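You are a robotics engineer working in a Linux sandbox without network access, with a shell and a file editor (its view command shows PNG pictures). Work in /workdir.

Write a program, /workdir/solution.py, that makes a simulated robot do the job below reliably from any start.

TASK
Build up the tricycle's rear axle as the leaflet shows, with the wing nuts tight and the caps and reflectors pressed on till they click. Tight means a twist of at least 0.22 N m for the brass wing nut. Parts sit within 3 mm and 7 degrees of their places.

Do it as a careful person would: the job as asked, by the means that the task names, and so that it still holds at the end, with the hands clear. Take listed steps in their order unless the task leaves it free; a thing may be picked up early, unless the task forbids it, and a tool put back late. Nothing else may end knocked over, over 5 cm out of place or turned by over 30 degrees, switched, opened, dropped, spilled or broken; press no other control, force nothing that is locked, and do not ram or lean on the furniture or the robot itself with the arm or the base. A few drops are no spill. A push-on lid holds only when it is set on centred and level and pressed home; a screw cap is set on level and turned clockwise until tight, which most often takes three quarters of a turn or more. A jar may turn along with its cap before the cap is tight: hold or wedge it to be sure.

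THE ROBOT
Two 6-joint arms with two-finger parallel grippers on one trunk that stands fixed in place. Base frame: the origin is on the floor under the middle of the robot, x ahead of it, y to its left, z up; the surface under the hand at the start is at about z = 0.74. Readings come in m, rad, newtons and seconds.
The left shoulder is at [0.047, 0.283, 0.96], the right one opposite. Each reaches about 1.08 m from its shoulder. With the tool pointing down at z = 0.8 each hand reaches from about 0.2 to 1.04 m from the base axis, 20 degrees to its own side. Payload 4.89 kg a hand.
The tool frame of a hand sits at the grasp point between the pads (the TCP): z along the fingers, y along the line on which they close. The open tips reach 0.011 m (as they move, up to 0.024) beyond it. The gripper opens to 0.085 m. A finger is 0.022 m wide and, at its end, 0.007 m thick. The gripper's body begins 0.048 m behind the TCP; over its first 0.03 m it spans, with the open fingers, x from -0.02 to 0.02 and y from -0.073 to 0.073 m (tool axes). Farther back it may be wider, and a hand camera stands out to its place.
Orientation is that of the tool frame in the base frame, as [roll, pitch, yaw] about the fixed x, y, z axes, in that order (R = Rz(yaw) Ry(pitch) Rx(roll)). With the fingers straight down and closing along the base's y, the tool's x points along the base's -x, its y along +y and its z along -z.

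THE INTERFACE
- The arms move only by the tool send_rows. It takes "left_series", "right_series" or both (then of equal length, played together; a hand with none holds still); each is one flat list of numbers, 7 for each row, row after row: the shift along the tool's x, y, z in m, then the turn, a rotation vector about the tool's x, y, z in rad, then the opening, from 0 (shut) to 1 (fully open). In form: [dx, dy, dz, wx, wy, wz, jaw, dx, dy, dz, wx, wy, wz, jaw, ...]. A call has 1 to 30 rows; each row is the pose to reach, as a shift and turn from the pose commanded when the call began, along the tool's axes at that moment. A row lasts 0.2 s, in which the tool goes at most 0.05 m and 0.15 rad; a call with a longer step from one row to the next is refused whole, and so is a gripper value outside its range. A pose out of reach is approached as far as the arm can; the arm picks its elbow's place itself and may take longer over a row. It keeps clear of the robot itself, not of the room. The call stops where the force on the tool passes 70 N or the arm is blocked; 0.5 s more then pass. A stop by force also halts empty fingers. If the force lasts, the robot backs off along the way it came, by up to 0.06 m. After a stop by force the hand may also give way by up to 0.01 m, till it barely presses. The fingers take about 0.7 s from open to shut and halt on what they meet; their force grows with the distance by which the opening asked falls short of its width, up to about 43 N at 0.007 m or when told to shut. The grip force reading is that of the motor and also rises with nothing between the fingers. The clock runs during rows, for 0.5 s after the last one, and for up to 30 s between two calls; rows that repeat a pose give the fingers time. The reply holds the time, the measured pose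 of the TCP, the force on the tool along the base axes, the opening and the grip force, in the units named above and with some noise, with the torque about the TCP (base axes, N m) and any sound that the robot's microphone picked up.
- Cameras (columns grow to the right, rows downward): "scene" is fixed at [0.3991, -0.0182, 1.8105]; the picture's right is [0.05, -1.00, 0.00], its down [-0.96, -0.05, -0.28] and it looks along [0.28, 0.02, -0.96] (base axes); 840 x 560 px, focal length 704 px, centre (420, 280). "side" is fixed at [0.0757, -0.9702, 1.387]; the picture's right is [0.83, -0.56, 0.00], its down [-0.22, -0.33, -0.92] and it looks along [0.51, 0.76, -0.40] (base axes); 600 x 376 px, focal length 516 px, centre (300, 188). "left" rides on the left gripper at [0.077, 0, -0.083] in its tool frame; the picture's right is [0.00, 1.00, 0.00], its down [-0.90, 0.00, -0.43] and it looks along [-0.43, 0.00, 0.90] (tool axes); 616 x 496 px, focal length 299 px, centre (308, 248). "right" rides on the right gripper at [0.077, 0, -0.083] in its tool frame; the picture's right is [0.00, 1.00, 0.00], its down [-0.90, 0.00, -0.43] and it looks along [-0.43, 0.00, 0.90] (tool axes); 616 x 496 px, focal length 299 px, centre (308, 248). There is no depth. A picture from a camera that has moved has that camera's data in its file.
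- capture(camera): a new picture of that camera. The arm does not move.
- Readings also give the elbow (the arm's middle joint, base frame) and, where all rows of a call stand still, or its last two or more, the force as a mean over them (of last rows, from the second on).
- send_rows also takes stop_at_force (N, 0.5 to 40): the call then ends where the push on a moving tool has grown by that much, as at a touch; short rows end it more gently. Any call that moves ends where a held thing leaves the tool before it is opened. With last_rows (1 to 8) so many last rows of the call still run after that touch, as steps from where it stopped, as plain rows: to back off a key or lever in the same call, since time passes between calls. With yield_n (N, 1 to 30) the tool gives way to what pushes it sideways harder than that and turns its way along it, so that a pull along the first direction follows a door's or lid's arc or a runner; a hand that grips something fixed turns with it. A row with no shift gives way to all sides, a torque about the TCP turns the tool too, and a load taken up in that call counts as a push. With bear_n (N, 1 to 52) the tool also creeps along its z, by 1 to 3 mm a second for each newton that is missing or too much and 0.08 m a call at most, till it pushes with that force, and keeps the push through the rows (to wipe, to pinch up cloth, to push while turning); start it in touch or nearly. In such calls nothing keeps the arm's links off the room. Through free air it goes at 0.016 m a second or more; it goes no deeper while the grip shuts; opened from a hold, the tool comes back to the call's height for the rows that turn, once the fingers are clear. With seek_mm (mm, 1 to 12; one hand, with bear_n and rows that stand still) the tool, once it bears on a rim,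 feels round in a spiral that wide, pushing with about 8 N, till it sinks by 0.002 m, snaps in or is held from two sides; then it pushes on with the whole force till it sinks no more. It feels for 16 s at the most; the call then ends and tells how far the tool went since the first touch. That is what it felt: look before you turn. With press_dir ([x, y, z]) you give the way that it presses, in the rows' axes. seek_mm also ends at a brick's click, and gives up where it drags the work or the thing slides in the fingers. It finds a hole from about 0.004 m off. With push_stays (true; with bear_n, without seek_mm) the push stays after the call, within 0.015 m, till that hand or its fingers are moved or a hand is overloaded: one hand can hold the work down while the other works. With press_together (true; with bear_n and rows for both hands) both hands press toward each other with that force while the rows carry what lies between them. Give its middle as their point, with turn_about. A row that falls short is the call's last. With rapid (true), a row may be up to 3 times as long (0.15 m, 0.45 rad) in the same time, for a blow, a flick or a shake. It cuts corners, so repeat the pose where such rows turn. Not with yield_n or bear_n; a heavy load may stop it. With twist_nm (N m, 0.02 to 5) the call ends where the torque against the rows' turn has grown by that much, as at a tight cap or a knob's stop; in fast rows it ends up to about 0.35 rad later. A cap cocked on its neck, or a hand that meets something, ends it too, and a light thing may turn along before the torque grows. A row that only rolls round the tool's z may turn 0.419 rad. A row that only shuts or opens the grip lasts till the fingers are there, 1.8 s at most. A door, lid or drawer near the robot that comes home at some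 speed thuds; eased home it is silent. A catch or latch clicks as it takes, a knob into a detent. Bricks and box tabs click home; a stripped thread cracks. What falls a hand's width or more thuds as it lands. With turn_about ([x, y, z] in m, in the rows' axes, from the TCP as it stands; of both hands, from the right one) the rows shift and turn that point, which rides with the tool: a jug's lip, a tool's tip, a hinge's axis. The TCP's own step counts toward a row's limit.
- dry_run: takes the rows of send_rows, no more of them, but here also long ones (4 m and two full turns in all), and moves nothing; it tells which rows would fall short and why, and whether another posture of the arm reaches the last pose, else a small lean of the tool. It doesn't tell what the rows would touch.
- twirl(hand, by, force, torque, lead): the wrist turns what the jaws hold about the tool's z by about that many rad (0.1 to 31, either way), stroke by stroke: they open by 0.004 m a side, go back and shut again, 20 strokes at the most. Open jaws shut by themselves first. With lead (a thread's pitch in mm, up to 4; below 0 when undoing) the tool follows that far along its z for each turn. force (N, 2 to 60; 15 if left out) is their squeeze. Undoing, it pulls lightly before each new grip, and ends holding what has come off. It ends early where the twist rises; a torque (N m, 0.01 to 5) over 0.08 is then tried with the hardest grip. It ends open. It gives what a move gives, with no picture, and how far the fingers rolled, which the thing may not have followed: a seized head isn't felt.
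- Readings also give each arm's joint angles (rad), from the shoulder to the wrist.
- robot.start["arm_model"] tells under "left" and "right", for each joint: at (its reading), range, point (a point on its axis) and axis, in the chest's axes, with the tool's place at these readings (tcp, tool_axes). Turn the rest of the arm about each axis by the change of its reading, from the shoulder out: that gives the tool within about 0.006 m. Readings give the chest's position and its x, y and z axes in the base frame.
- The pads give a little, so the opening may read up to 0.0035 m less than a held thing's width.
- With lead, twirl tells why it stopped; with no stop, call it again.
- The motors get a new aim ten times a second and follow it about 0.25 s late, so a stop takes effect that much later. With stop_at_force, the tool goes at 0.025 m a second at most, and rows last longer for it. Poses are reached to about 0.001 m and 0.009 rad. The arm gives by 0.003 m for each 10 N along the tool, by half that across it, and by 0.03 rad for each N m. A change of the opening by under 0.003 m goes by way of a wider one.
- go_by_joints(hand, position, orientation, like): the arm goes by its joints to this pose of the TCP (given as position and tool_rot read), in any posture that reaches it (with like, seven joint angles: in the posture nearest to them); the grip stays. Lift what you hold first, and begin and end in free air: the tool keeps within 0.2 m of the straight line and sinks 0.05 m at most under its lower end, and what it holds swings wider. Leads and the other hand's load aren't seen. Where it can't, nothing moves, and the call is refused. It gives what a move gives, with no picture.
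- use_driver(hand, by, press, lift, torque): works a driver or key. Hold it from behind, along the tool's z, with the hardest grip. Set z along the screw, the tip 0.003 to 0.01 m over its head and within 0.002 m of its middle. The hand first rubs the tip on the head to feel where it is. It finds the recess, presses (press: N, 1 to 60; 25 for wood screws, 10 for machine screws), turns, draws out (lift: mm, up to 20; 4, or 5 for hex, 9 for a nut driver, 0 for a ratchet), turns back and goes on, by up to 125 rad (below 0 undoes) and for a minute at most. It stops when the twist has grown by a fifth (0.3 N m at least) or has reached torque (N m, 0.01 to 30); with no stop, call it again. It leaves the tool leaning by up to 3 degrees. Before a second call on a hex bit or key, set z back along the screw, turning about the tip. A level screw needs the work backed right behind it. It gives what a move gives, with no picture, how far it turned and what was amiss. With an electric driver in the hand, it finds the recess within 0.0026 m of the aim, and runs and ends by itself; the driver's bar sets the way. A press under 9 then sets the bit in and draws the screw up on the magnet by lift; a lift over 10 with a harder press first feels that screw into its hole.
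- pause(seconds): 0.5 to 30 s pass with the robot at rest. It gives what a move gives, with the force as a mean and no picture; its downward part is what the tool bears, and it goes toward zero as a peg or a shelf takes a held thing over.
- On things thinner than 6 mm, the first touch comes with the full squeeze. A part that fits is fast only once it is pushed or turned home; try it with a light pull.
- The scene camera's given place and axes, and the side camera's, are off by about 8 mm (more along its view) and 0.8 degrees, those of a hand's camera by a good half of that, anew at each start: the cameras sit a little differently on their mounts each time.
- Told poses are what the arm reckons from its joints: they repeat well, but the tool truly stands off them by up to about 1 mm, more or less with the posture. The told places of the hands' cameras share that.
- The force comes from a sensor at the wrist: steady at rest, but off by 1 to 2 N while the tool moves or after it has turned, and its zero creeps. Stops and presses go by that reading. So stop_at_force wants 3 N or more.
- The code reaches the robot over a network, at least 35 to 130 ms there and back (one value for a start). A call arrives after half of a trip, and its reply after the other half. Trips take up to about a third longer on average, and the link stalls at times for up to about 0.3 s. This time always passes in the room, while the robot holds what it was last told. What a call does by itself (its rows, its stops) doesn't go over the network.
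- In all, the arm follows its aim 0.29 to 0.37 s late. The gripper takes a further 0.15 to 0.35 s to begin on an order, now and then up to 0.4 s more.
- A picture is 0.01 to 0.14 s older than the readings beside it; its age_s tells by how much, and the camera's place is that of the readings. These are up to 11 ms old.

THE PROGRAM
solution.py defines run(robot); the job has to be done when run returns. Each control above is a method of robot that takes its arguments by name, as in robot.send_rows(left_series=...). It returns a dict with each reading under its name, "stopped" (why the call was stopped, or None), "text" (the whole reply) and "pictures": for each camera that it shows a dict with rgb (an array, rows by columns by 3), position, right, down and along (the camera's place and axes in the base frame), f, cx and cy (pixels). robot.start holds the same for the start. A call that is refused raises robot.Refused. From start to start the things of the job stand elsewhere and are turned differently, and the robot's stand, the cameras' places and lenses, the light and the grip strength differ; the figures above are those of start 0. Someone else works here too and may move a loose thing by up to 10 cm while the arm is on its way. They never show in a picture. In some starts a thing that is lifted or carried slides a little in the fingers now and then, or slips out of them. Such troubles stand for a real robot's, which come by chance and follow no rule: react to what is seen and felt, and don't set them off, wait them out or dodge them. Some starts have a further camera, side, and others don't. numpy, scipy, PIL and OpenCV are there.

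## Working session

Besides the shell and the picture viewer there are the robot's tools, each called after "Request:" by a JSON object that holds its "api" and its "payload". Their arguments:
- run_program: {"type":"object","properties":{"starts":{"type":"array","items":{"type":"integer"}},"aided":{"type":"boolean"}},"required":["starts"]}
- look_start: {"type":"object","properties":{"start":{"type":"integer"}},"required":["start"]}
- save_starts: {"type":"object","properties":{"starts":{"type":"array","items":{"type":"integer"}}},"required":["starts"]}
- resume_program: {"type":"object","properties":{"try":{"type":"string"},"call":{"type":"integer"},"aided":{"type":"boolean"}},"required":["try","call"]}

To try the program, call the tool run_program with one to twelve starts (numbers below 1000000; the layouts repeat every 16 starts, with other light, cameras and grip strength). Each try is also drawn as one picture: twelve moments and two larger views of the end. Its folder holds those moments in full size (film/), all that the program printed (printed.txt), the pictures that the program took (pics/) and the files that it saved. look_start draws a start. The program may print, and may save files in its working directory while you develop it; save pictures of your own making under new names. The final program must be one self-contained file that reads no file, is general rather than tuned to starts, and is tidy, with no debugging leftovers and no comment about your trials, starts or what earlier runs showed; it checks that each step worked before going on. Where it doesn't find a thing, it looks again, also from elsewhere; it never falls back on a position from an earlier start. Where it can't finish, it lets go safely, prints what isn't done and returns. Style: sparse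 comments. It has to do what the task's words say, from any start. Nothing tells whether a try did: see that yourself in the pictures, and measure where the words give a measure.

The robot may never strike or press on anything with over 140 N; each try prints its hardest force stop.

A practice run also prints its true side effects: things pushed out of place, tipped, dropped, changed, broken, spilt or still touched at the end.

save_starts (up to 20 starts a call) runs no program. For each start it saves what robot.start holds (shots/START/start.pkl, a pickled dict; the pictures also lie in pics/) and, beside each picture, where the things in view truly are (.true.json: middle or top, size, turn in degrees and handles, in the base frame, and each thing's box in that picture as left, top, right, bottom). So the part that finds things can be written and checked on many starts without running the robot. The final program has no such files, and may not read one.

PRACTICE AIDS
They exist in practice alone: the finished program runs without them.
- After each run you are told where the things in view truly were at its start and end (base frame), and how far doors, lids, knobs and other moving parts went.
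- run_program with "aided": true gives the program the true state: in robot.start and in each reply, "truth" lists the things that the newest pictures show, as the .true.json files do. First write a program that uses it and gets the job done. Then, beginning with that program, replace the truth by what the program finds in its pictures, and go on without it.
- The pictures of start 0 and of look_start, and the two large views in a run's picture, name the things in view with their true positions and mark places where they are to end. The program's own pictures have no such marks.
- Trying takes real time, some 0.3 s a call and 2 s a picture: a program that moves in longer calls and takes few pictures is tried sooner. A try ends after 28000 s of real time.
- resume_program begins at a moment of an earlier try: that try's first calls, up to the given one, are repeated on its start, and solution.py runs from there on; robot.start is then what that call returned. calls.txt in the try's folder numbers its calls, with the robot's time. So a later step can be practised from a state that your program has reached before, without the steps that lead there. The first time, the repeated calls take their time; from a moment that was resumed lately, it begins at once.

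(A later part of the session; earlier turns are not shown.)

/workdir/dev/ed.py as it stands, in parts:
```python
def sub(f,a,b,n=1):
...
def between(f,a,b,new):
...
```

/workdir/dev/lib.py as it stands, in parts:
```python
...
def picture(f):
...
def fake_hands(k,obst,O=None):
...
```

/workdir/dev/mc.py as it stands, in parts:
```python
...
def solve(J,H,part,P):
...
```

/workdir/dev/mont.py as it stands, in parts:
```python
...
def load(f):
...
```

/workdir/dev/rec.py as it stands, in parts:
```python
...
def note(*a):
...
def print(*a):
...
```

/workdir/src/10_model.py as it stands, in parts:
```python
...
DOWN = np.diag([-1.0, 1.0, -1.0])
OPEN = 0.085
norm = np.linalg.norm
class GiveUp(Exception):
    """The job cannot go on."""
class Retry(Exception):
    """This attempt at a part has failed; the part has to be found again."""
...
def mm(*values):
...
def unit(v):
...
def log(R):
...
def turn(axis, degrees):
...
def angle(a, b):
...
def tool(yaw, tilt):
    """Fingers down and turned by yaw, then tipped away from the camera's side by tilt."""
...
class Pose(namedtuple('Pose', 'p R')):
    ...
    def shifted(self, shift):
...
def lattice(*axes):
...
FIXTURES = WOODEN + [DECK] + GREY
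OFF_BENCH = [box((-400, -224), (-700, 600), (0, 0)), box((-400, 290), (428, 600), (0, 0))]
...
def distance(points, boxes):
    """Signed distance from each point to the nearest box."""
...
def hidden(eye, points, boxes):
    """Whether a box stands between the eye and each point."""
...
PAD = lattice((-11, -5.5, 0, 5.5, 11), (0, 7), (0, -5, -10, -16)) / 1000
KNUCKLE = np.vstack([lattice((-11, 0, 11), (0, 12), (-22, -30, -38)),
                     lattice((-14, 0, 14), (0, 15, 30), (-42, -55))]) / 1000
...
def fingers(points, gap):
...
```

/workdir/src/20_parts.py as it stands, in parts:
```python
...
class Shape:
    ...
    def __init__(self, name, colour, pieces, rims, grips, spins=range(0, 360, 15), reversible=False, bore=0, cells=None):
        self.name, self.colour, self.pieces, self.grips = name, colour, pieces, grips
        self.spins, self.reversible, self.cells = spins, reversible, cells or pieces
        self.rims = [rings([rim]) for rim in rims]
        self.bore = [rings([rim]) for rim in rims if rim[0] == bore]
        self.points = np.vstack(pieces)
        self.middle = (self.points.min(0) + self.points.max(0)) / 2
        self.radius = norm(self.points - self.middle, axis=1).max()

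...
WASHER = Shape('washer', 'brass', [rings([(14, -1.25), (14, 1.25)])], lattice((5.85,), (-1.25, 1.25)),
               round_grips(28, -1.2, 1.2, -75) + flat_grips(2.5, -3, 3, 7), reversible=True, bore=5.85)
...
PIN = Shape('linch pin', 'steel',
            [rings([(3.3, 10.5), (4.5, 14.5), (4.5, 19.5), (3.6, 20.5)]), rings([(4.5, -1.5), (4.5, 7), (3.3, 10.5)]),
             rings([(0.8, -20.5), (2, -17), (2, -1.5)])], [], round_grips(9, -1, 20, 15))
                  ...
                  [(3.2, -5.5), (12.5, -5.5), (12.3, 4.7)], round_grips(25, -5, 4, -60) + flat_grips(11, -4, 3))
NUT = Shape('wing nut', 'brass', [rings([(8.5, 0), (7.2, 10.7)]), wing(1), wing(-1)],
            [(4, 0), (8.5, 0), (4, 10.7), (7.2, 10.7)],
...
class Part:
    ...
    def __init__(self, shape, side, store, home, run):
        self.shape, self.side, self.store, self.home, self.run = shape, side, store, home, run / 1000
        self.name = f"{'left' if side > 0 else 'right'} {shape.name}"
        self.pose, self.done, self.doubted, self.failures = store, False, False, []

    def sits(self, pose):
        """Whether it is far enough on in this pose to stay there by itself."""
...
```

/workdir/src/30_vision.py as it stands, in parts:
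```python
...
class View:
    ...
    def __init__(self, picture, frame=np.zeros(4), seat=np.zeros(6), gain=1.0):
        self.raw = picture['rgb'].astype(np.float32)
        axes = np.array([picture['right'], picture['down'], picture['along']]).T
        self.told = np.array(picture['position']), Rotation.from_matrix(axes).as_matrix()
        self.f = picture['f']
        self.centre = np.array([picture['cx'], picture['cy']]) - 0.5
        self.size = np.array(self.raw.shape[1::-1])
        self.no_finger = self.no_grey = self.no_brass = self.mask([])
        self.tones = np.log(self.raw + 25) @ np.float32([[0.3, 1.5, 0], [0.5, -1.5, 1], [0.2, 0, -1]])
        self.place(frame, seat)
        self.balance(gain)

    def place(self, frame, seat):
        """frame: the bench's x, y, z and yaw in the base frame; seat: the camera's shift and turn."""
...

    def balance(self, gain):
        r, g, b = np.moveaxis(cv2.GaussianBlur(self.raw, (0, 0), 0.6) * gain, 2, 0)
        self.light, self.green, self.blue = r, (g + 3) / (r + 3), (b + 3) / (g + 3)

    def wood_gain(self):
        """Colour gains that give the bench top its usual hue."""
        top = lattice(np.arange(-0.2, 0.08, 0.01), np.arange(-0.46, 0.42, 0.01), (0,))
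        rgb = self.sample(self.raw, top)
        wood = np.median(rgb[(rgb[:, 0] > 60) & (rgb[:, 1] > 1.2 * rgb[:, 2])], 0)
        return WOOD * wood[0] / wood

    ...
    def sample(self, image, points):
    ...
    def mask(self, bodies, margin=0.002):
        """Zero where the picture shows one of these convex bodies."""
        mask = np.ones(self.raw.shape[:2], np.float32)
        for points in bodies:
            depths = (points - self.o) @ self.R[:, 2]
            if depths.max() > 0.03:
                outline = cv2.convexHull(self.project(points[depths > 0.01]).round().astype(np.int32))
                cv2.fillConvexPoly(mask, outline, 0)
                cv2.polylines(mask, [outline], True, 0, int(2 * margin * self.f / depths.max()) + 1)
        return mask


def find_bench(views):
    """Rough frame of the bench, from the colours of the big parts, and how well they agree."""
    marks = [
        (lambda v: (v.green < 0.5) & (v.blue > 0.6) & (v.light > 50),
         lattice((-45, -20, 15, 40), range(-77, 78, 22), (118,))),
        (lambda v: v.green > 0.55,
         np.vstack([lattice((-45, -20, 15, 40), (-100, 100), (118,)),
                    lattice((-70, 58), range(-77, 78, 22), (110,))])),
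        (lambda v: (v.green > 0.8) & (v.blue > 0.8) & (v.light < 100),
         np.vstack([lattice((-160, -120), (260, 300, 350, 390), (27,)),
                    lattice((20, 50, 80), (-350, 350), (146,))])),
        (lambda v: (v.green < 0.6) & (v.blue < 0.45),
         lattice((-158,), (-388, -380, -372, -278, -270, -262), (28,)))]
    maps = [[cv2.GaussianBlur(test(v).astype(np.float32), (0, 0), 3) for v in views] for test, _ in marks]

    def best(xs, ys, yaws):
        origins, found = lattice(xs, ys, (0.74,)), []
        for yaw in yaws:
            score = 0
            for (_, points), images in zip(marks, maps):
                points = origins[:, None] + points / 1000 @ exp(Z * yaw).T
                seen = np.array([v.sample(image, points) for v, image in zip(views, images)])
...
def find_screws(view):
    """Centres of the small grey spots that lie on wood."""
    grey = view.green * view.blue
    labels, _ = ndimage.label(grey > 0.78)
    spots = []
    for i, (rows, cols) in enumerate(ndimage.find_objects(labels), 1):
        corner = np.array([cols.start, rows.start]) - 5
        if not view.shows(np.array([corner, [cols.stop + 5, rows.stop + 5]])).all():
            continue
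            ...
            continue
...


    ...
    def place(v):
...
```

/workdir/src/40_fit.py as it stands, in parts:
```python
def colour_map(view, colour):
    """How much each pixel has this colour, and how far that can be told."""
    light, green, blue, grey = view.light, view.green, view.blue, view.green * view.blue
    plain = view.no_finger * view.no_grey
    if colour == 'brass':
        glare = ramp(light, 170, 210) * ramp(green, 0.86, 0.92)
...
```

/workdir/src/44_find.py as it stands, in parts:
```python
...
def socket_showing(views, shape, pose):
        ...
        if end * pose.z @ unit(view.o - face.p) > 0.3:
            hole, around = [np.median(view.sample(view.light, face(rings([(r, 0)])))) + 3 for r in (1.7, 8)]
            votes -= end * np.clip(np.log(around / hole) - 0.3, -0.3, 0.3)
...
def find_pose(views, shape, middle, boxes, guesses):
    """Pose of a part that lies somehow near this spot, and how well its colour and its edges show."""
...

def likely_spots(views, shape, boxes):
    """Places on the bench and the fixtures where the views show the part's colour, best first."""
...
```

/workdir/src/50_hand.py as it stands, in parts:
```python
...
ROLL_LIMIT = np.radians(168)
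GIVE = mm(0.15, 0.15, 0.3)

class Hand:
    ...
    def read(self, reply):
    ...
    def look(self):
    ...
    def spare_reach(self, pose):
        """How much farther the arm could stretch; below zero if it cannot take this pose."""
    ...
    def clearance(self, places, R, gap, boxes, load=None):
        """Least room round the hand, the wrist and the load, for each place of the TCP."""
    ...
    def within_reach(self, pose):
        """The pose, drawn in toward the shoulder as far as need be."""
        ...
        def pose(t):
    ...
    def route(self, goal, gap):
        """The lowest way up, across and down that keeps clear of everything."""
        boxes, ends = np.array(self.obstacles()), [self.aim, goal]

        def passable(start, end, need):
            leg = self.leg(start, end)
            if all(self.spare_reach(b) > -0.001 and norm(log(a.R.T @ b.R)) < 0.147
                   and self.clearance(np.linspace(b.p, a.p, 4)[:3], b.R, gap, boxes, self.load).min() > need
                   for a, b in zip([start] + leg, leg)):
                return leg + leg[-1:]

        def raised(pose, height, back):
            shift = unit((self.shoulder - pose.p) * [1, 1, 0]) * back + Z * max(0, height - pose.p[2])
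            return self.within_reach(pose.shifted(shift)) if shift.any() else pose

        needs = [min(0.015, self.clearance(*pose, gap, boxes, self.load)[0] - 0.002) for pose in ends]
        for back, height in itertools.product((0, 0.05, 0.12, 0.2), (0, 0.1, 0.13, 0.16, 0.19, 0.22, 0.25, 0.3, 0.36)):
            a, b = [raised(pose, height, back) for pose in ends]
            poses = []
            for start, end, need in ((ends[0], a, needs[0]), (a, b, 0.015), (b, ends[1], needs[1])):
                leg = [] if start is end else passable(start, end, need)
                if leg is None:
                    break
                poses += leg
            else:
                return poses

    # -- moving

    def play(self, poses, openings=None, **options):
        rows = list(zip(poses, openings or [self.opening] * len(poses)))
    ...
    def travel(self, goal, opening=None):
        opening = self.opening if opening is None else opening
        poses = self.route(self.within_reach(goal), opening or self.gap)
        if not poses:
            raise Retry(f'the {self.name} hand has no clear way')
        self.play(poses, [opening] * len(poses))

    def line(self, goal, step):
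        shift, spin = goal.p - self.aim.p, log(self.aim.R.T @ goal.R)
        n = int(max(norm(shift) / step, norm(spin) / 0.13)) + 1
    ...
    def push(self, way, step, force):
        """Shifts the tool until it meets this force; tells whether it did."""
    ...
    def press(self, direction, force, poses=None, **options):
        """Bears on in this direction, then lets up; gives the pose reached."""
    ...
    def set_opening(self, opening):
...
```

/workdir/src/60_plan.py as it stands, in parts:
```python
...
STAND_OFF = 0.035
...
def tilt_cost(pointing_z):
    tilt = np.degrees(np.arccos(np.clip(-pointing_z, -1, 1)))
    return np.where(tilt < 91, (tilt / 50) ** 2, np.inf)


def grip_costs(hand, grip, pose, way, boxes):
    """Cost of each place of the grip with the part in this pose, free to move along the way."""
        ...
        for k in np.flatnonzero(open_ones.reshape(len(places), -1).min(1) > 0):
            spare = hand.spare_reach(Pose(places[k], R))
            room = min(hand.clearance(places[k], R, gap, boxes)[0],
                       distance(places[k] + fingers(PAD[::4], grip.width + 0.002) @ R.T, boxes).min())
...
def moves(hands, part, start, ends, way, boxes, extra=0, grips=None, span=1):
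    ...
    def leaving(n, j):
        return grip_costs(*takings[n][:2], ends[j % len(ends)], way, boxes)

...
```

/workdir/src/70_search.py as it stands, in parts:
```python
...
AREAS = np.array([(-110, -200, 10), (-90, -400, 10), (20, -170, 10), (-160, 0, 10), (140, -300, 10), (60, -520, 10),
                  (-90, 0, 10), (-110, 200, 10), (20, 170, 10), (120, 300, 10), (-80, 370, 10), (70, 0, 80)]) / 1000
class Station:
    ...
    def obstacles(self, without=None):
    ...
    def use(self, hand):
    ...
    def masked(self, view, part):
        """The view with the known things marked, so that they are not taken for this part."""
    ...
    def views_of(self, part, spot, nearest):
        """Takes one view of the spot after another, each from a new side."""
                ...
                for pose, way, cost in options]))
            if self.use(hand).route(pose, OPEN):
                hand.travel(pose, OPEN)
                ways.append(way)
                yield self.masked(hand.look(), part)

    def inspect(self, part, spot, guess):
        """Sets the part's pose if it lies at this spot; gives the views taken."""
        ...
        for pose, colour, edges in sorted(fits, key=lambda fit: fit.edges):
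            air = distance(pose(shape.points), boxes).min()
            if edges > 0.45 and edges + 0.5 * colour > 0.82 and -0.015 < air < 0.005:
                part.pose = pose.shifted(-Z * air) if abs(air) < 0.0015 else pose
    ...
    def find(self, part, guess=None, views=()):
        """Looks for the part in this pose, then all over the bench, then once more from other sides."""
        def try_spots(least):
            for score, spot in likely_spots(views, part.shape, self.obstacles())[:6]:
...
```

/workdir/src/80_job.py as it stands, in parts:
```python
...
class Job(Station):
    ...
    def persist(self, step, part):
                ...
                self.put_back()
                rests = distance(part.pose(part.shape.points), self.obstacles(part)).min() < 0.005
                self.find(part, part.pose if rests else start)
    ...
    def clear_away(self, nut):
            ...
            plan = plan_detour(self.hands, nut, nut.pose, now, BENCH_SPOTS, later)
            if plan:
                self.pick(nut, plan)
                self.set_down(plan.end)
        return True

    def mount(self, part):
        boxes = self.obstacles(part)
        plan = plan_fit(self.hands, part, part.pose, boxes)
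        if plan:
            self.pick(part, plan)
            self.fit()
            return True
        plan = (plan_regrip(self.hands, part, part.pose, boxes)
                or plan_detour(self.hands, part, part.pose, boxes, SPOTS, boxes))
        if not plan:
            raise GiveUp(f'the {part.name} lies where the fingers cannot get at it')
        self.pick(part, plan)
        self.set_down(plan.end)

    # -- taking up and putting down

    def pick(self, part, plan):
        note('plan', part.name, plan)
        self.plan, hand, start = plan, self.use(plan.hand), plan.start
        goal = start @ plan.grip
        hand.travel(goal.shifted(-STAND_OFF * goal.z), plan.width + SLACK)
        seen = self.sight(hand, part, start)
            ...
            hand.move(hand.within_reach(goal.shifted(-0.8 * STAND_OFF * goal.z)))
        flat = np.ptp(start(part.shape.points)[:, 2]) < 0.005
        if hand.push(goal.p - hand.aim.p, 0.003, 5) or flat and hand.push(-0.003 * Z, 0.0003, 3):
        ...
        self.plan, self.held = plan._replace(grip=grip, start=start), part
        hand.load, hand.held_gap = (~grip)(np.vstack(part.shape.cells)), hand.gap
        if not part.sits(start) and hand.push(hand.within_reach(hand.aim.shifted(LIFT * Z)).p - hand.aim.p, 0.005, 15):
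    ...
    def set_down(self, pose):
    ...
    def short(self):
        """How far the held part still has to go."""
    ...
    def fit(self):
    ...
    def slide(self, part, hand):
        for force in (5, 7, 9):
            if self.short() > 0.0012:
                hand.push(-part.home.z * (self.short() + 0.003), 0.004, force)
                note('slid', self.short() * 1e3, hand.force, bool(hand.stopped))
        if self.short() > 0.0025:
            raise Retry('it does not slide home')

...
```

```bash
cd /workdir && for r in 104 106; do awk '/wing nut/{f=1} /spacer|tread/{f=0} f' runs/018_start$r/log.txt | sed -E 's/ +/ /g; s/wing nut/N/' | cut -c1-130 | grep -v -E "spot|stroke|pull"; done
```

```text
 49.4 inspect left N [ -76. -420. 12.] [ -75. -417.6 7.5] 90 0.9141 0.6823
 66.1 inspect right N [ -24. -180. 12.] [ -18.2 -184.2 -0.2] 0 0.883 0.7891
 66.1 plan left N 4.4 right w41 off [-7.8 -0. 28.2] tilt 15>15 turn 0 to [ -30. -252. 0.]
 84.9 sight left N [0.2 0.4 0. ] 0.79
 91.4 gripped [-0.3 0.2 0.7] 0.0413 [-0.6 -0.5 -0.5]
 94.9 DROP left N
 100.6 PRINT left N: the part has slipped in the right hand
 118.9 inspect left N [ -18.2 -184.2 11.2] [ -13.3 -155.5 -0.2] 0 0.8553 0.801
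 118.9 plan left N 5.1 right w41 off [11.3 -0. 26.7] tilt 30>30 turn 0 to [ -30. -252. 0.]
 129.2 sight left N [1.3 0.7 0. ] 0.1
 129.2 PRINT left N: it is not where it was
 142.0 inspect left N [ -13.3 -155.5 11.2] [ -12.9 -152.2 -1.1] 0 0 0.104
 155.8 inspect left N [ -56. -204. 12.] [ -53.4 -209.9 -0.2] 0 0.9064 0.7838
 483.7 plan left N 5.4 right w17 off [ 4.7 0. 26.9] tilt 7>7 turn 24 to [ -3. 58. 124.]
 493.5 sight left N [0.3 0. 0. ] 0.71
 499.3 gripped [-0.4 0.3 -0.3] 0.0161 [1.2 0.1 0.3]
 504.9 sight left N [ 0. -0. 0.] 0.79
 508.3 on stud [ -2. 57.6 131.3]
 520.1 sight left N [ 0.9 -0.3 0. ] 0.8
 628.0 sight left N [ 1.2 -0.4 0. ] 0.78
 628.0 plan right N 8.5 right w41 off [-18.5 -0. 14.2] tilt 0>63 turn 94 to [ -55.3 -440. 4. ]
 633.4 sight right N [-0. -0.1 0. ] 0.71
 639.2 gripped [-0.7 0.3 1.3] 0.0112 [-0.7 -0.2 0.5]
 642.7 PRINT right N: the fingers have missed it
 652.6 inspect right N [ -69.8 -427.5 8.5] [ -93.1 -414.7 7.6] 90 0.9167 0.712
 652.6 plan right N 8.9 right w41 off [-18.5 -0. 14.2] tilt 0>63 turn 134 to [-132.6 -329.6 12. ]
 663.9 sight right N [ 0.5 -0.3 0. ] 0.74
 669.5 gripped [-0.2 0.1 0.3] 0.0403 [-0.5 -0.1 0.6]
 685.3 lowered [ 0.1 -0.2 2.2] True
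 688.8 sight right N [ 0.4 -0.9 0. ] 0.79
 688.8 plan right N 2.9 right w17 off [ 0. 0. 27.] tilt 0>0 turn 0 to [ -3. -58. 124.]
 700.0 sight right N [-0.6 -0.5 0. ] 0.77
 706.0 gripped [ 0.5 -0.3 -0. ] 0.0171 [-0.2 -0.4 0.2]
 711.6 sight right N [-0.1 0. 0. ] 0.73
 715.7 on stud [ -2.5 -57.7 130.4]
 726.9 sight right N [ 0.9 -0.8 0. ] 0.84
 833.3 sight right N [ 0.7 -0.7 0. ] 0.81
 836.8 PRINT The rear axle is built up.
 46.9 inspect left N [-212. -380. 12.] [-203.7 -378.7 12.5] 120.5 0.9088 0.7149
 63.3 inspect right N [ 140. -280. 12.] [ 154. -279.8 -0.6] 0 0.843 0.8414
 557.6 plan left N 1.4 right w41 off [ 1.9 -0. 28.5] tilt 7>7 turn 28 to [ -30. -252. 0.]
 563.4 sight left N [ 0. -0.1 0. ] 0.75
 569.6 gripped [-0.2 0.6 0. ] 0.0413 [-0.1 0.9 -0.5]
 572.7 DROP left N
 577.6 PRINT left N: the part has slipped in the right hand
 595.2 inspect left N [ 154. -279.8 11.2] [ 151.6 -265. -0.5] 0 0.8627 0.8035
 595.2 plan left N 2.1 right w41 off [ 3.8 -0. 28.2] tilt 15>15 turn 25 to [ -30. -252. 0.]
 601.0 sight left N [-0.2 -0.3 0. ] 0.76
 607.0 gripped [ 0.4 0.3 -0.1] 0.0413 [-1. -0.1 -0.2]
 616.9 lowered [-0.2 -0.1 0.1] True
 620.1 sight left N [ 1. -0.1 0. ] 0.81
 620.1 plan left N 3.7 right w17 off [ 0. 0. 27.] tilt 0>0 turn 0 to [ -3. 58. 124.]
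 625.8 sight left N [0.5 0.6 0. ] 0.8
 631.2 gripped [-0.2 -0. -0.2] 0.0173 [ 0.4 -0.1 -0.2]
 636.8 sight left N [-0. 0. 0.] 0.64
 640.3 on stud [ -3. 58.1 131.3]
 651.6 sight left N [-0.1 0.5 0. ] 0.83
 764.9 sight left N [0. 0.4 0. ] 0.79
 764.9 plan right N 8.9 right w41 off [ 0.8 -0. 26.7] tilt 91>16 turn 107 to [-127.7 -326.4 10.1]
 771.2 sight right N [-1. 0.5 0. ] 0.71
 776.8 gripped [-3.5 44.4 80.7] 0 [ 0.4 -0.9 0.3]
 779.6 PRINT right N: the fingers have missed it
 795.1 inspect right N [-213.1 -376.5 7.1] [-203.4 -378.8 12.4] 120.5 0.8765 0.6868
 795.1 plan right N 9.2 right w41 off [-0.8 -0. 25.7] tilt 83>9 turn 94 to [-125.4 -327.6 12. ]
 804.4 sight right N [-0.9 0.4 0. ] 0.74
 809.5 gripped [-17.6 8.5 62.5] 0 [-0.7 -0.3 0.1]
 812.3 PRINT right N: the fingers have missed it
 828.8 inspect right N [-212.7 -376.4 7.1] [-203.6 -378.9 12.3] 120.5 0.8615 0.6748
 828.8 plan right N 9.7 right w41 off [-2.3 -0. 27.9] tilt 76>31 turn 113 to [-127.7 -323.6 10.1]
 839.3 sight right N [ 0.3 -0.2 0. ] 0.71
 845.0 PRINT right N: a finger has met something
 862.5 inspect right N [-213. -376.7 7.1] [-203.7 -378.8 12.1] 120.5 0.8595 0.6844
 862.5 plan right N 9.7 right w41 off [-10.5 -0. 19.7] tilt 31>62 turn 150 to [ -54.6 -442.6 4. ]
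 871.8 sight right N [0.3 0.5 0. ] 0.71
 877.8 gripped [-0.1 -0.3 0.7] 0.0413 [ 1. -0.2 -1. ]
 891.0 lowered [-0. 0.3 -1.3] False
 894.1 sight right N [-1. -0.1 -0. ] 0.79
 894.1 plan right N 2.9 right w17 off [ 0. 0. 27.] tilt 0>0 turn 2 to [ -3. -58. 124.]
 905.0 sight right N [ 0.5 -0.5 0. ] 0.76
 910.3 gripped [-0.2 0.5 0.3] 0.0173 [-0.1 -0.4 0.6]
 916.3 sight right N [-0.3 0.6 0. ] 0.41
 920.3 on stud [ -3.1 -58.5 130.7]
 931.4 sight right N [-0.3 -0. 0. ] 0.48
1044.7 sight right N [0.2 0.6 0. ] 0.83
1048.1 PRINT The rear axle is built up.
```

```bash
cd /workdir && f(){ awk -v a=$2 -v b=$3 '$1>=a && $1<=b' runs/018_start$1/log.txt runs/018_start$1/trace.txt | sort -s -n -k1,1 | sed -E 's/ +/ /g' | cut -c1-250; }; f 106 764 780;  f 106 795 812; f 106 828 846; python - <<'E'
import pickle,numpy as np
s=pickle.load(open('/workdir/shots/10/start.pkl','rb'))
m=s['arm_model']['right']
for k in m: print(k,np.round(m[k],3).tolist())
E
```

```text
 764.9 sight left wing nut [0. 0.4 0. ] 0.79
 764.9 plan right wing nut 8.9 right w41 off [ 0.8 -0. 26.7] tilt 91>16 turn 107 to [-127.7 -326.4 10.1]
 764.9 right move<tighten [ -7.7 54.3 190.7] F[-0.3 -0.6 0.3] T[18. -9. 5.] gap 52.4 
 771.2 sight right wing nut [-1. 0.5 0. ] 0.71
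 771.2 right travel<pick [-238.8 -322.8 110.5] F[0.5 1.8 3.8] T[ 45. 42. -16.] gap 49.7 
 772.2 right move<pick [-238.6 -323.2 108.2] F[1.2 0.5 3.9] T[50. 42. 1.] gap 49.7 
 775.1 right push<pick [-234.5 -329.1 94. ] F[ 1.1 -0.9 0.2] T[2. 3. 8.] gap 49.7 
 776.8 gripped [-3.5 44.4 80.7] 0 [ 0.4 -0.9 0.3]
 776.8 right set_opening<pick [-234.5 -329.1 94.1] F[ 0.4 -0.9 0.3] T[2. 2. 8.] gap 0.0 
 778.5 right set_opening<let_go [-234.5 -329.1 94.1] F[ 0.7 -0.9 0. ] T[ 0. -2. 7.] gap 50.0 
 779.6 PRINT right wing nut: the fingers have missed it
 779.6 right move<let_go [-241.5 -326.6 96.3] F[ 1.8 -1.2 0. ] T[4. 4. 8.] gap 50.0 
 795.1 inspect right wing nut [-213.1 -376.5 7.1] [-203.4 -378.8 12.4] 120.5 0.8765 0.6868
 795.1 plan right wing nut 9.2 right w41 off [-0.8 -0. 25.7] tilt 83>9 turn 94 to [-125.4 -327.6 12. ]
 795.1 right travel<views_of [-194.1 -365.5 96.3] F[ 0.4 -3.6 -3. ] T[ 39. -4. -12.] gap 85.3 
 804.4 sight right wing nut [-0.9 0.4 0. ] 0.74
 804.4 right travel<pick [-255.8 -364.1 100.9] F[ 0.1 -0.7 -0.2] T[ 2. -2. 6.] gap 50.0 
 805.3 right move<pick [-255. -364.1 98.7] F[ 0.1 -0.6 -0.3] T[ 2. -7. 7.] gap 50.0 
 807.8 right push<pick [-246.8 -365.2 77.6] F[-0.5 -0.4 0.3] T[2. 5. 8.] gap 50.0 
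 809.5 gripped [-17.6 8.5 62.5] 0 [-0.7 -0.3 0.1]
 809.5 right set_opening<pick [-246.9 -365.1 77.6] F[-0.7 -0.3 0.1] T[-0. 1. 8.] gap 0.0 
 811.2 right set_opening<let_go [-246.9 -365.1 77.6] F[-0.2 -0.5 0.4] T[2. 7. 8.] gap 49.7 
 828.8 inspect right wing nut [-212.7 -376.4 7.1] [-203.6 -378.9 12.3] 120.5 0.8615 0.6748
 828.8 plan right wing nut 9.7 right w41 off [-2.3 -0. 27.9] tilt 76>31 turn 113 to [-127.7 -323.6 10.1]
 828.8 right travel<views_of [-194.2 -387. 96.3] F[-1.6 0.3 -2.8] T[-34. 19. -18.] gap 85.3 
 839.3 sight right wing nut [ 0.3 -0.2 0. ] 0.71
 839.3 right travel<pick [-258.7 -367.2 31.8] F[ 0.3 -0.4 -0.3] T[-1. -3. 5.] gap 50.5 
 840.3 right move<pick [-256.8 -365.6 31.6] F[ 0.2 -0.8 -0.3] T[-2. -3. 7.] gap 50.5 
 842.9 right push<pick [-239.4 -370.6 22.2] F[0.5 0.6 0.8] T[ 1. 2. -7.] gap 50.5 stopped in row 10 (right hand): the force on the tool changed by as much as was asked; the commanded pose now lies on the row's line, as far along as the tool got
 843.9 right move<shift [-240.2 -370.6 22.1] F[0.6 0.7 0.2] T[ -1. 5. -11.] gap 50.5 
 845.0 PRINT right wing nut: a finger has met something
 845.0 right move<shift [-257.7 -365.6 27.7] F[ 0.4 0.2 -0.1] T[-0. 4. -3.] gap 50.5 
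at [-0.202, 0.163, 0.0, 1.466, 1.629, 1.572, -0.202]
range [[-2.967, 2.967], [-1.658, 1.955], [0.0, 0.0], [0.035, 2.862], [-1.152, 4.765], [-2.967, 2.967], [-3.054, 3.054]]
point [[0.06, -0.42, 0.0], [0.088, -0.285, 0.0], [0.088, -0.285, 0.0], [0.129, -0.427, 0.419], [0.512, -0.506, 0.397], [0.538, -0.381, 0.397], [0.636, -0.402, 0.297]]
axis [[0.0, 0.0, 1.0], [0.201, 0.98, 0.0], [0.0, 0.0, 0.0], [0.201, 0.98, 0.0], [-0.201, -0.98, 0.0], [-0.98, 0.201, -0.0], [0.0, -0.002, -1.0]]Traceback (most recent call last):
  File "<stdin>", line 4, in <module>
    return _wrapfunc(a, 'round', decimals=decimals, out=out)
    return _wrapit(obj, method, *args, **kwds)
    result = getattr(arr, method)(*args, **kwds)
numpy._core._exceptions._UFuncOutputCastingError: Cannot cast ufunc 'multiply' output from dtype('float64') to dtype('bool') with casting rule 'same_kind'
```

```bash
cd /workdir && cp -r src src_v2 && python - <<'E'
exec(open('dev/ed.py').read())
f='src/30_vision.py'
sub(f,"        self.raw = picture['rgb'].astype(np.float32)\n","        self.raw, self.gain = picture['rgb'], gain\n")
sub(f,"""        self.tones = np.log(self.raw + 25) @ np.float32([[0.3, 1.5, 0], [0.5, -1.5, 1], [0.2, 0, -1]])
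        self.place(frame, seat)
        self.balance(gain)
""","""        self.place(frame, seat)
""")
between(f,"    def balance(self, gain):","    def wood_gain",'''    @functools.cached_property
    def tones(self):
        return np.log(np.float32(self.raw) + 25) @ np.float32([[0.3, 1.5, 0], [0.5, -1.5, 1], [0.2, 0, -1]])

    def hues(self):
        """Red, green over red, and blue over green."""
        r, g, b = np.moveaxis(cv2.GaussianBlur(np.float32(self.raw), (0, 0), 0.6) * self.gain, 2, 0)
        return r, (g + 3) / (r + 3), (b + 3) / (g + 3)

''')
sub(f,"rgb = self.sample(self.raw, top)","rgb = np.float32(self.sample(self.raw, top))")
sub(f,"mask = np.ones(self.raw.shape[:2], np.float32)","mask = np.ones(self.raw.shape[:2], np.uint8)")
sub(f,"lambda v: (v.green < 0.5) & (v.blue > 0.6) & (v.light > 50)","lambda light, green, blue: (green < 0.5) & (blue > 0.6) & (light > 50)")
sub(f,"lambda v: v.green > 0.55","lambda light, green, blue: green > 0.55")
sub(f,"lambda v: (v.green > 0.8) & (v.blue > 0.8) & (v.light < 100)","lambda light, green, blue: (green > 0.8) & (blue > 0.8) & (light < 100)")
sub(f,"lambda v: (v.green < 0.6) & (v.blue < 0.45)","lambda light, green, blue: (green < 0.6) & (blue < 0.45)")
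sub(f,"test(v).astype(np.float32)","np.float32(test(*v.hues()))")
sub(f,"    grey = view.green * view.blue\n","    grey = np.multiply(*view.hues()[1:])\n")
f='src/40_fit.py'
sub(f,"""    light, green, blue, grey = view.light, view.green, view.blue, view.green * view.blue
    plain = view.no_finger * view.no_grey
""","""    light, green, blue = view.hues()
    grey, plain = green * blue, np.float32(view.no_finger * view.no_grey)
""")
f='src/44_find.py'
sub(f,"view.sample(view.light, face","view.sample(view.raw[..., 0], face")
between(f,"def likely_spots",None,'''CHART = lattice(range(-224, 290, 4), range(-660, 430, 4), (12, 128)).reshape(129, -1, 2, 3) / 1000


def chart_of(views, shape, boxes):
    """For each place just above the bench and the fixtures: how much of the part's colour it shows, and how well."""
    chart, rests = np.zeros((2, CHART.size // 3)), distance(CHART.reshape(-1, 3) - 0.014 * Z, FIXTURES) < 0
    points, grown = CHART.reshape(-1, 3)[rests], np.array(boxes) + [mm(-3, -3, -3), mm(3, 3, 1)]
    for view in views:
        seen, sure = colour_map(view, shape.colour)
        share = view.sample(sure, points) * ~hidden(view.o, points, grown) / norm(points - view.o, axis=1) ** 2
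        chart[:, rests] += share * view.sample(cv2.blur(seen ** 2, (3, 3)), points), share
    return chart.reshape(2, *CHART.shape[:3])


def likely_spots(chart, shape):
    total, weight = [cv2.GaussianBlur(layer, (0, 0), shape.radius / 0.016) for layer in chart]
    score = total / (weight + 3)
    peaks = (score == ndimage.maximum_filter(score, (11, 11, 1))) & (score > 0.12)
    return sorted(zip(score[peaks], CHART[peaks]), key=lambda peak: -peak[0])
''')
f='src/70_search.py'
between(f,"        def try_spots(least):",None,'''        def take_in(views):
            chart[:] += chart_of(views, part.shape, boxes)

        def try_spots(least):
            for score, spot in likely_spots(chart, part.shape)[:6]:
                if not part.pose and score > least and all(norm(spot - old) > 0.015 for old in tried):
                    note('spot', round(score, 2), spot * 1e3)
                    tried.append(spot)
                    take_in(self.inspect(part, spot, part.store))
            return part.pose

        part.pose, tried, areas, boxes = None, [], AREAS, self.obstacles(part)
        chart = chart_of([self.masked(view, part) for view in views], part.shape, boxes)
        if guess:
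            take_in(self.inspect(part, guess(part.shape.middle), guess))
            areas = sorted(AREAS, key=lambda area: norm(area - guess.p))
        sweeps = [self.views_of(part, area, 0.3) for area in areas]
        for least in (0.2 if part.shape is PIN else 0.33, 0.12):
            for sweep in sweeps:
                if try_spots(least):
                    return
                take_in(itertools.islice(sweep, 1))
        raise GiveUp(f'the {part.name} is nowhere to be seen')
''')
sub(f,"air = distance(pose(shape.points), boxes).min()\n            if edges > 0.45 and edges + 0.5 * colour > 0.82 and","air = distance(pose(shape.cloud), boxes).min()\n            if min(edges, colour) > 0.45 and edges + 0.5 * colour > 0.87 and")
f='src/20_parts.py'
sub(f,"        self.points = np.vstack(pieces)\n","        self.points, self.cloud = np.vstack(pieces), np.vstack(self.cells)\n")
f='src/80_job.py'
sub(f,"(~grip)(np.vstack(part.shape.cells))","(~grip)(part.shape.cloud)")
sub(f,"rests = distance(part.pose(part.shape.points)","rests = distance(part.pose(part.shape.cloud)")
f='src/60_plan.py'
sub(f,"tilt < 91","tilt < 69")
E
cat runs/01[78]_*/log.txt | grep inspect | sed -E 's/ +/ /g; s/(left|right) //; s/wing //; s/linch //' | awk '{c=$(NF-1); e=$NF; if (e>0.42 && c>0.4 && e+0.5*c<0.98) print}' | cut -c1-110 | sort -k3,3 -s
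```

```text
1102.1 inspect cap [-157. -179.5 21.5] [ -94.9 -182.7 14.3] 0 0.7584 0.4464
1106.0 inspect cap [-157. -179.5 21.5] [ -96.2 -181.8 14.8] 37.09 0.7849 0.5019
1116.8 inspect cap [-157. -179.5 21.5] [ -95.8 -181.8 14.9] 0 0.7432 0.4437
1128.2 inspect cap [-157. -179.5 21.5] [-99.7 -92.2 12.5] 90 0.7336 0.5184
1132.1 inspect cap [-157. -179.5 21.5] [-100.2 -90.2 13.9] 0 0.7355 0.4257
1143.1 inspect cap [-157. -179.5 21.5] [-101.2 -91.1 12.8] 90 0.7451 0.4618
 937.2 inspect pin [-100. -375. 32.] [ -95. -375.7 51.1] 0 0.4857 0.7025
 931.3 inspect pin [-100. -375. 32.] [ -52. -382.5 3.3] 90 0.8552 0.5457
 936.1 inspect pin [-100. -375. 32.] [ -52. -382.7 3.3] 90 0.8442 0.5477
 196.6 inspect spacer [-100. 280. 12.] [-122.4 310.2 8.7] 90 0.4043 0.4938
 260.2 inspect spacer [-152. 264. 12.] [-151.8 279.7 17.1] 100.8 0.6662 0.5299
 265.4 inspect spacer [-152. 264. 12.] [-151.6 286. 15.2] 73.25 0.6087 0.4698
 271.1 inspect spacer [-152. 264. 12.] [-149.8 286.8 14.3] 112.2 0.4753 0.4971
 802.3 inspect washer [ 0. -136. 12.] [ 9.8 -143.2 6.9] 0 0.6307 0.4669
 806.9 inspect washer [ 0. -136. 12.] [ 9.7 -143.1 6.9] 0 0.6706 0.4948
 812.2 inspect washer [ 0. -136. 12.] [ 9.7 -142.9 6.8] 0 0.6391 0.4584
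 888.0 inspect washer [ -4. -148. 12.] [ 13.2 -143.4 4.9] 90 0.6415 0.5191
 890.9 inspect washer [ -4. -148. 12.] [ 13.2 -142.8 4.7] 90 0.6276 0.4961
 893.3 inspect washer [ -4. -148. 12.] [ 9.3 -144.9 7.3] 0 0.6628 0.4846
```

```bash
cd /workdir && python - <<'E'
exec(open('dev/ed.py').read())
f='src/70_search.py'
between(f,"    def inspect(self",None,'''    def inspect(self, part, spot, guess, sure, follow=True):
        """Sets the part's pose if it lies at this spot; gives the views taken."""
        shape, boxes, views, fits = part.shape, self.obstacles(), [], []
        guesses = [guess] if guess and norm(guess.p - spot) < shape.radius + 0.03 else []
        for view in itertools.islice(self.views_of(part, spot, 0.15 + 1.3 * shape.radius), 5):
            views.append(view)
            if len(views) >= 3:
                pose, colour, edges = fit = find_pose(views, shape, spot, boxes, guesses)
                note('inspect', part.name, spot * 1e3, pose.p * 1e3, angle(pose.z, Z), colour, edges)
                if follow and colour > 0.6 and edges > 0.4 and norm(pose(shape.middle) - spot) > shape.radius + 0.03:
                    return views + self.inspect(part, pose(shape.middle), part.store, sure, False)
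                fits.append(fit)
                if edges > 0.58 or edges + colour < 0.9:
                    break
        for pose, colour, edges in sorted(fits, key=lambda fit: fit.edges):
            air = distance(pose(shape.cloud), boxes).min()
            if min(edges, colour) > 0.45 and edges + 0.5 * colour > sure and -0.015 < air < 0.005:
                part.pose = pose.shifted(-Z * air) if abs(air) < 0.0015 else pose
        return views

    def find(self, part, guess=None, views=()):
        """Looks for the part in this pose and all over the bench, then once more from other sides."""
        part.pose, shape, boxes = None, part.shape, self.obstacles(part)
        chart = chart_of([self.masked(view, part) for view in views], shape, boxes)
        areas = sorted(AREAS, key=lambda area: norm(area - guess.p)) if guess else AREAS
        sweeps = [self.views_of(part, area, 0.3) for area in areas]
        for least, sure in ((0.2 if shape is PIN else 0.33, 0.95), (0.12, 0.84)):
            tried = []
            if guess:
                chart += chart_of(self.inspect(part, guess(shape.middle), guess, sure), shape, boxes)
            for sweep in [[]] + sweeps:
                chart += chart_of(itertools.islice(sweep, 1), shape, boxes)
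                for score, spot in likely_spots(chart, shape)[:6]:
                    if not part.pose and score > least and all(norm(spot - old) > 0.015 for old in tried):
                        note('spot', round(score, 2), spot * 1e3)
                        tried.append(spot)
                        chart += chart_of(self.inspect(part, spot, part.store, sure), shape, boxes)
                if part.pose:
                    return
        raise GiveUp(f'the {part.name} is nowhere to be seen')
''')
f='src/50_hand.py'
between(f,"        boxes, ends = np.array(self.obstacles())","    # -- moving",'''        def passable(start, end, need):
            leg = self.leg(start, end)
            if all(self.spare_reach(b) > -0.001 and norm(log(a.R.T @ b.R)) < 0.147
                   and self.clearance(np.linspace(b.p, a.p, 4)[:3], b.R, gap, boxes, self.load).min() > need
                   for a, b in zip([start] + leg, leg)):
                return leg + leg[-1:]

        def exits(pose, height, backs, order):
            """Poses at this height that can be got to from this one, with the leg between the two."""
            need = min(0.015, self.clearance(*pose, gap, boxes, self.load)[0] - 0.002)
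            for back in backs:
                for way in (unit((self.shoulder - pose.p) * [1, 1, 0]), -pose.z)[:1 + (back > 0)]:
                    shift = way * back + Z * max(0, height - pose.p[2] - way[2] * back)
                    top = self.within_reach(pose.shifted(shift))
                    leg = passable(*(pose, top)[::order], need) if shift.any() else []
                    if leg is not None:
                        yield top if leg else pose, leg

        boxes = np.array(self.obstacles())
        for backs, height in itertools.product(((0,), (0, 0.05, 0.12, 0.2)), HEIGHTS):
            for (a, up), (b, down) in itertools.product(exits(self.aim, height, backs, 1), exits(goal, height, backs, -1)):
                across = passable(a, b, 0.015)
                if across:
                    return up + across + down

''')
sub(f,"GIVE = mm(","HEIGHTS = 0, 0.1, 0.13, 0.16, 0.19, 0.22, 0.25, 0.3, 0.36\nGIVE = mm(")
sub(f,"""        self.play(poses, [opening] * len(poses))
""","""        self.play(poses, [opening] * len(poses))
        if norm(self.pose.p - poses[-1].p) > 0.008:
            raise Retry(f'the {self.name} arm has fallen short')
""")
f='src/70_search.py'
sub(f,"""            if self.use(hand).route(pose, OPEN):
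                hand.travel(pose, OPEN)
                ways.append(way)
                yield self.masked(hand.look(), part)
""","""            try:
                self.use(hand).travel(pose, OPEN)
            except Retry:
                continue
            ways.append(way)
            yield self.masked(hand.look(), part)
""")
f='src/60_plan.py'
sub(f,"""            spare = hand.spare_reach(Pose(places[k], R))
""","""            spare = min(hand.spare_reach(Pose(places[k] + along, R)) for along in (0, way * guided))
""")
sub(f,"def grip_costs(hand, grip, pose, way, boxes):","def grip_costs(hand, grip, pose, way, boxes, guided=False):")
sub(f,"ends[j % len(ends)], way, boxes)","ends[j % len(ends)], way, boxes, part.sits(ends[0]))")
open(f,'a').write('''

# ---------------------------------------------------------------- pushing a part into the open

Stroke = namedtuple('Stroke', 'hand start way')
STROKE_TURNS = [turn(Z, heading) @ turn(Y, lean) @ turn(Z, roll) @ DOWN for lean in (0, 15, 30, 45, 60)
                for heading in range(0, 360 if lean else 1, 30) for roll in range(0, 360, 45 if lean else 15)]


def lies_flat(shape, pose):
    return np.ptp(pose(shape.points)[:, 2]) < 0.005


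def room_round(spots, boxes, above):
    """Level distance from each spot to the nearest box that rises above this height."""
    return distance(spots, [b + [-Z, Z] for b in boxes if b[1, 2] > above and b[0, 2] < 0.2])


def plan_stroke(hands, part, boxes, tried):
    """The shut fingers push the part from behind, or draw a flat one along under their tips."""
    shape, boxes = part.shape, np.array(boxes)
    cloud, middle, flat = part.pose(shape.cloud), part.pose(shape.middle), lies_flat(shape, part.pose)
    floor, top, ways = cloud[:, 2].min(), cloud[:, 2].max(), []
    walls = boxes[boxes[:, 1, 2] > floor + 0.002]
    for heading in range(0, 360, 15):
        for way in np.outer(np.arange(0.01, 0.151, 0.01), turn(Z, heading) @ X):
            end = middle + way
            if distance(cloud + way, walls).min() < min(0, distance(cloud, walls).min() - 0.001):
                break
            openness = (3 * room_round(end, boxes, top + 0.03)[0] + min(0.06, room_round(end, OFF_BENCH, -1)[0])
                        + 3 * min(0.015, room_round(cloud + way, boxes, floor + 0.002).min()))
            ways.append((0.5 * norm(way) - openness + 0.1 * sum(angle(way, old) < 40 for old in tried), heading, way))
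    shortest = {}
    for _, heading, way in sorted(ways, key=lambda w: w[0]):
        if not 0.025 < norm(way) < 0.6 * shortest.get(heading, 1):
            continue
        shortest[heading], ahead = norm(way), unit(way)
        for R, hand in itertools.product(STROKE_TURNS, sorted(hands, key=lambda hand: -hand.side * middle[1])):
            tips = fingers(np.vstack([PAD, KNUCKLE]), 0) @ R.T
            lowest = tips[tips[:, 2] < tips[:, 2].min() + 0.001].mean(0)
            for height in [top] if flat else [floor + 0.001, 0.6 * floor + 0.4 * top, 0.3 * floor + 0.7 * top]:
                p = np.r_[middle[:2], height] - lowest
                if not flat:
                    p -= ahead * (((p + tips)[p[2] + tips[:, 2] < top + 0.004] @ ahead).max() - (cloud @ ahead).min() + 0.003)
                path = p + np.vstack([np.outer((0, 1, 0.25, 0.5, 0.75), way), np.outer((0, 1), way) - STAND_OFF * R[:, 2]])
                if (all(hand.spare_reach(Pose(q, R)) > 0.001 for q in path[[0, 1, -2, -1]])
                        and all(hand.clearance(q, R, 0, boxes)[0] > 0.0005 for q in path)):
                    return Stroke(hand, Pose(p, R), way)
''')
f='src/80_job.py'
sub(f,"""        if not plan:
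            raise GiveUp(f'the {part.name} lies where the fingers cannot get at it')
        self.pick(part, plan)
        self.set_down(plan.end)
""",'''        if plan:
            self.pick(part, plan)
            self.set_down(plan.end)
        else:
            self.push_out(part)

    def push_out(self, part):
        stroke = plan_stroke(self.hands, part, self.obstacles(part), part.pushes)
        if not stroke:
            raise GiveUp(f'the {part.name} lies where the fingers cannot get at it')
        hand, start, way = stroke
        note('push', part.name, hand.name, start.p * 1e3, angle(start.z, -Z), way * 1e3)
        part.pushes.append(way)
        self.use(hand).travel(start.shifted(-STAND_OFF * start.z), 0)
        hand.set_opening(0)
        met = hand.push(STAND_OFF * start.z, 0.002, 4)
        if norm(hand.pose.p - start.p) < 0.004:
            if lies_flat(part.shape, part.pose):
                hand.press(-Z, 4, [hand.aim] * 6 + hand.line(hand.aim.shifted(way), 0.008))
            else:
                hand.shift(0.001 * met * Z)
                hand.push(way, 0.004, 5)
        guess = part.pose.shifted((hand.pose.p - start.p) * [1, 1, 0])
        hand.shift(-STAND_OFF * start.z, 0.01)
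        self.find(part, guess)
''')
sub(f,"flat = np.ptp(start(part.shape.points)[:, 2]) < 0.005","flat = lies_flat(part.shape, start)")
between(f,"        for force in (5, 7, 9):\n            if self.short() > 0.0012","        if self.short() > 0.0025:\n",'''        force = 5
        while force < 10 and (before := self.short()) > 0.0012:
            hand.push(-part.home.z * (before + 0.003), 0.004, force)
            note('slid', self.short() * 1e3, hand.force, bool(hand.stopped))
            force += 2 if self.short() > before - 0.003 else 1
''')
f='src/20_parts.py'
sub(f,"self.pose, self.done, self.doubted, self.failures = store, False, False, []","self.pose, self.done, self.doubted, self.failures, self.pushes = store, False, False, [], []")
sub('src/50_hand.py',"poses = self.route(self.within_reach(goal), opening or self.gap)","poses = self.route(self.within_reach(goal), opening if self.load is None else self.gap)")
E
cat > dev/k2.py <<'E'
exec(open('/workdir/dev/mc.py').read().split("if __name__")[0])
C=[(0,2,(67,96.3,14),90,0),(0,11,(69,-184,13),90,0),(1,3,(14,-134.6,1.25),0,0),(1,8,(-67,-356.5,8),104.6,90),(3,3,(55.6,-144,1.25),0,0),(3,6,(69,128.5,14),90,0),(3,8,(-98,-335,12.5),90,0),
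(5,3,(8.4,-91,14),90,0),(5,6,(-43,136,14),90,0),(5,11,(-80,-147,9.5),0,0),(11,2,(71,100,14),90,0),(4,0,(-11,-193,8.5),90,0),(6,0,(-80,15,8.5),90,0),(4,12,(-89,300,9.6),11,90),(3,2,(73,100,14),90,0),(3,3,(73,-100,14),90,0)]
for k,i,p,tilt,yaw in C:
    J=Job(None); H=fake_hands(k,J.obstacles); part=J.parts[i]
    for q in J.parts[:i]: q.pose=q.home
    part.pose=Pose(mm(*p),turn(Z,yaw)@turn(X,tilt)); t=time.time()
    s=plan_stroke(H,part,J.obstacles(part),[])
    if s:
        h=s.hand; h.aim=Pose(mm(-260,h.side*490,280),tool(-h.side*60,10)); r=h.route(s.start.shifted(-STAND_OFF*s.start.z),0)
        print(k,part.name,p,f'{time.time()-t:.0f}s',h.name,s.start.z,s.way*1e3,bool(r),end=' ')
        P=part.pose.shifted(s.way)
        if part.shape is WASHER: P=Pose(np.r_[P.p[:2],.00125],np.eye(3))
        print(solve(J,H,part,P),flush=True)
    else: print(k,part.name,p,f'{time.time()-t:.0f}s NONE',flush=True)
E
python dev/k2.py
```

```text
0 left washer (67, 96.3, 14) 7s NONE
0 right cap (69, -184, 13) 8s right [ 0.35  0.61 -0.71] [ -0. -60.   0.] True F1
1 right washer (14, -134.6, 1.25) 1s right [ 0.61  0.35 -0.71] [-86.93 -23.29   0.  ] True F11
1 right linch pin (-67, -356.5, 8) 0s right [ 0.  0. -1.] [28.98 -7.76  0.  ] True NONE
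3 right washer (55.6, -144, 1.25) 1s right [ 0.25  0.43 -0.87] [-18.12 -67.61   0.  ] True F12!in
3 left washer (69, 128.5, 14) 7s NONE
3 right linch pin (-98, -335, 12.5) 0s right [ 0.  0. -1.] [ 86.93 -23.29   0.  ] True NONE
5 right washer (8.4, -91, 14) 6s left [ 0.75  0.43 -0.5 ] [ 35.   -60.62   0.  ] True NONE
5 left washer (-43, 136, 14) 35s left [-0.43 -0.75 -0.5 ] [28.98 -7.76  0.  ] True NONE
5 right cap (-80, -147, 9.5) 2s right [ 0.61 -0.35 -0.71] [-23.29 -86.93   0.  ] True F8
11 left washer (71, 100, 14) 6s NONE
4 right spacer (-11, -193, 8.5) 0s right [ 0.13  0.22 -0.97] [-96.59  25.88   0.  ] True F3
6 right spacer (-80, 15, 8.5) 0s left [ 0.43 -0.25 -0.87] [-38.82 144.89   0.  ] True F7
4 left tread (-89, 300, 9.6) 1s left [-0.13 -0.22 -0.97] [34.64 20.    0.  ] True F7
3 left washer (73, 100, 14) 4s NONE
3 right washer (73, -100, 14) 3s NONE
```

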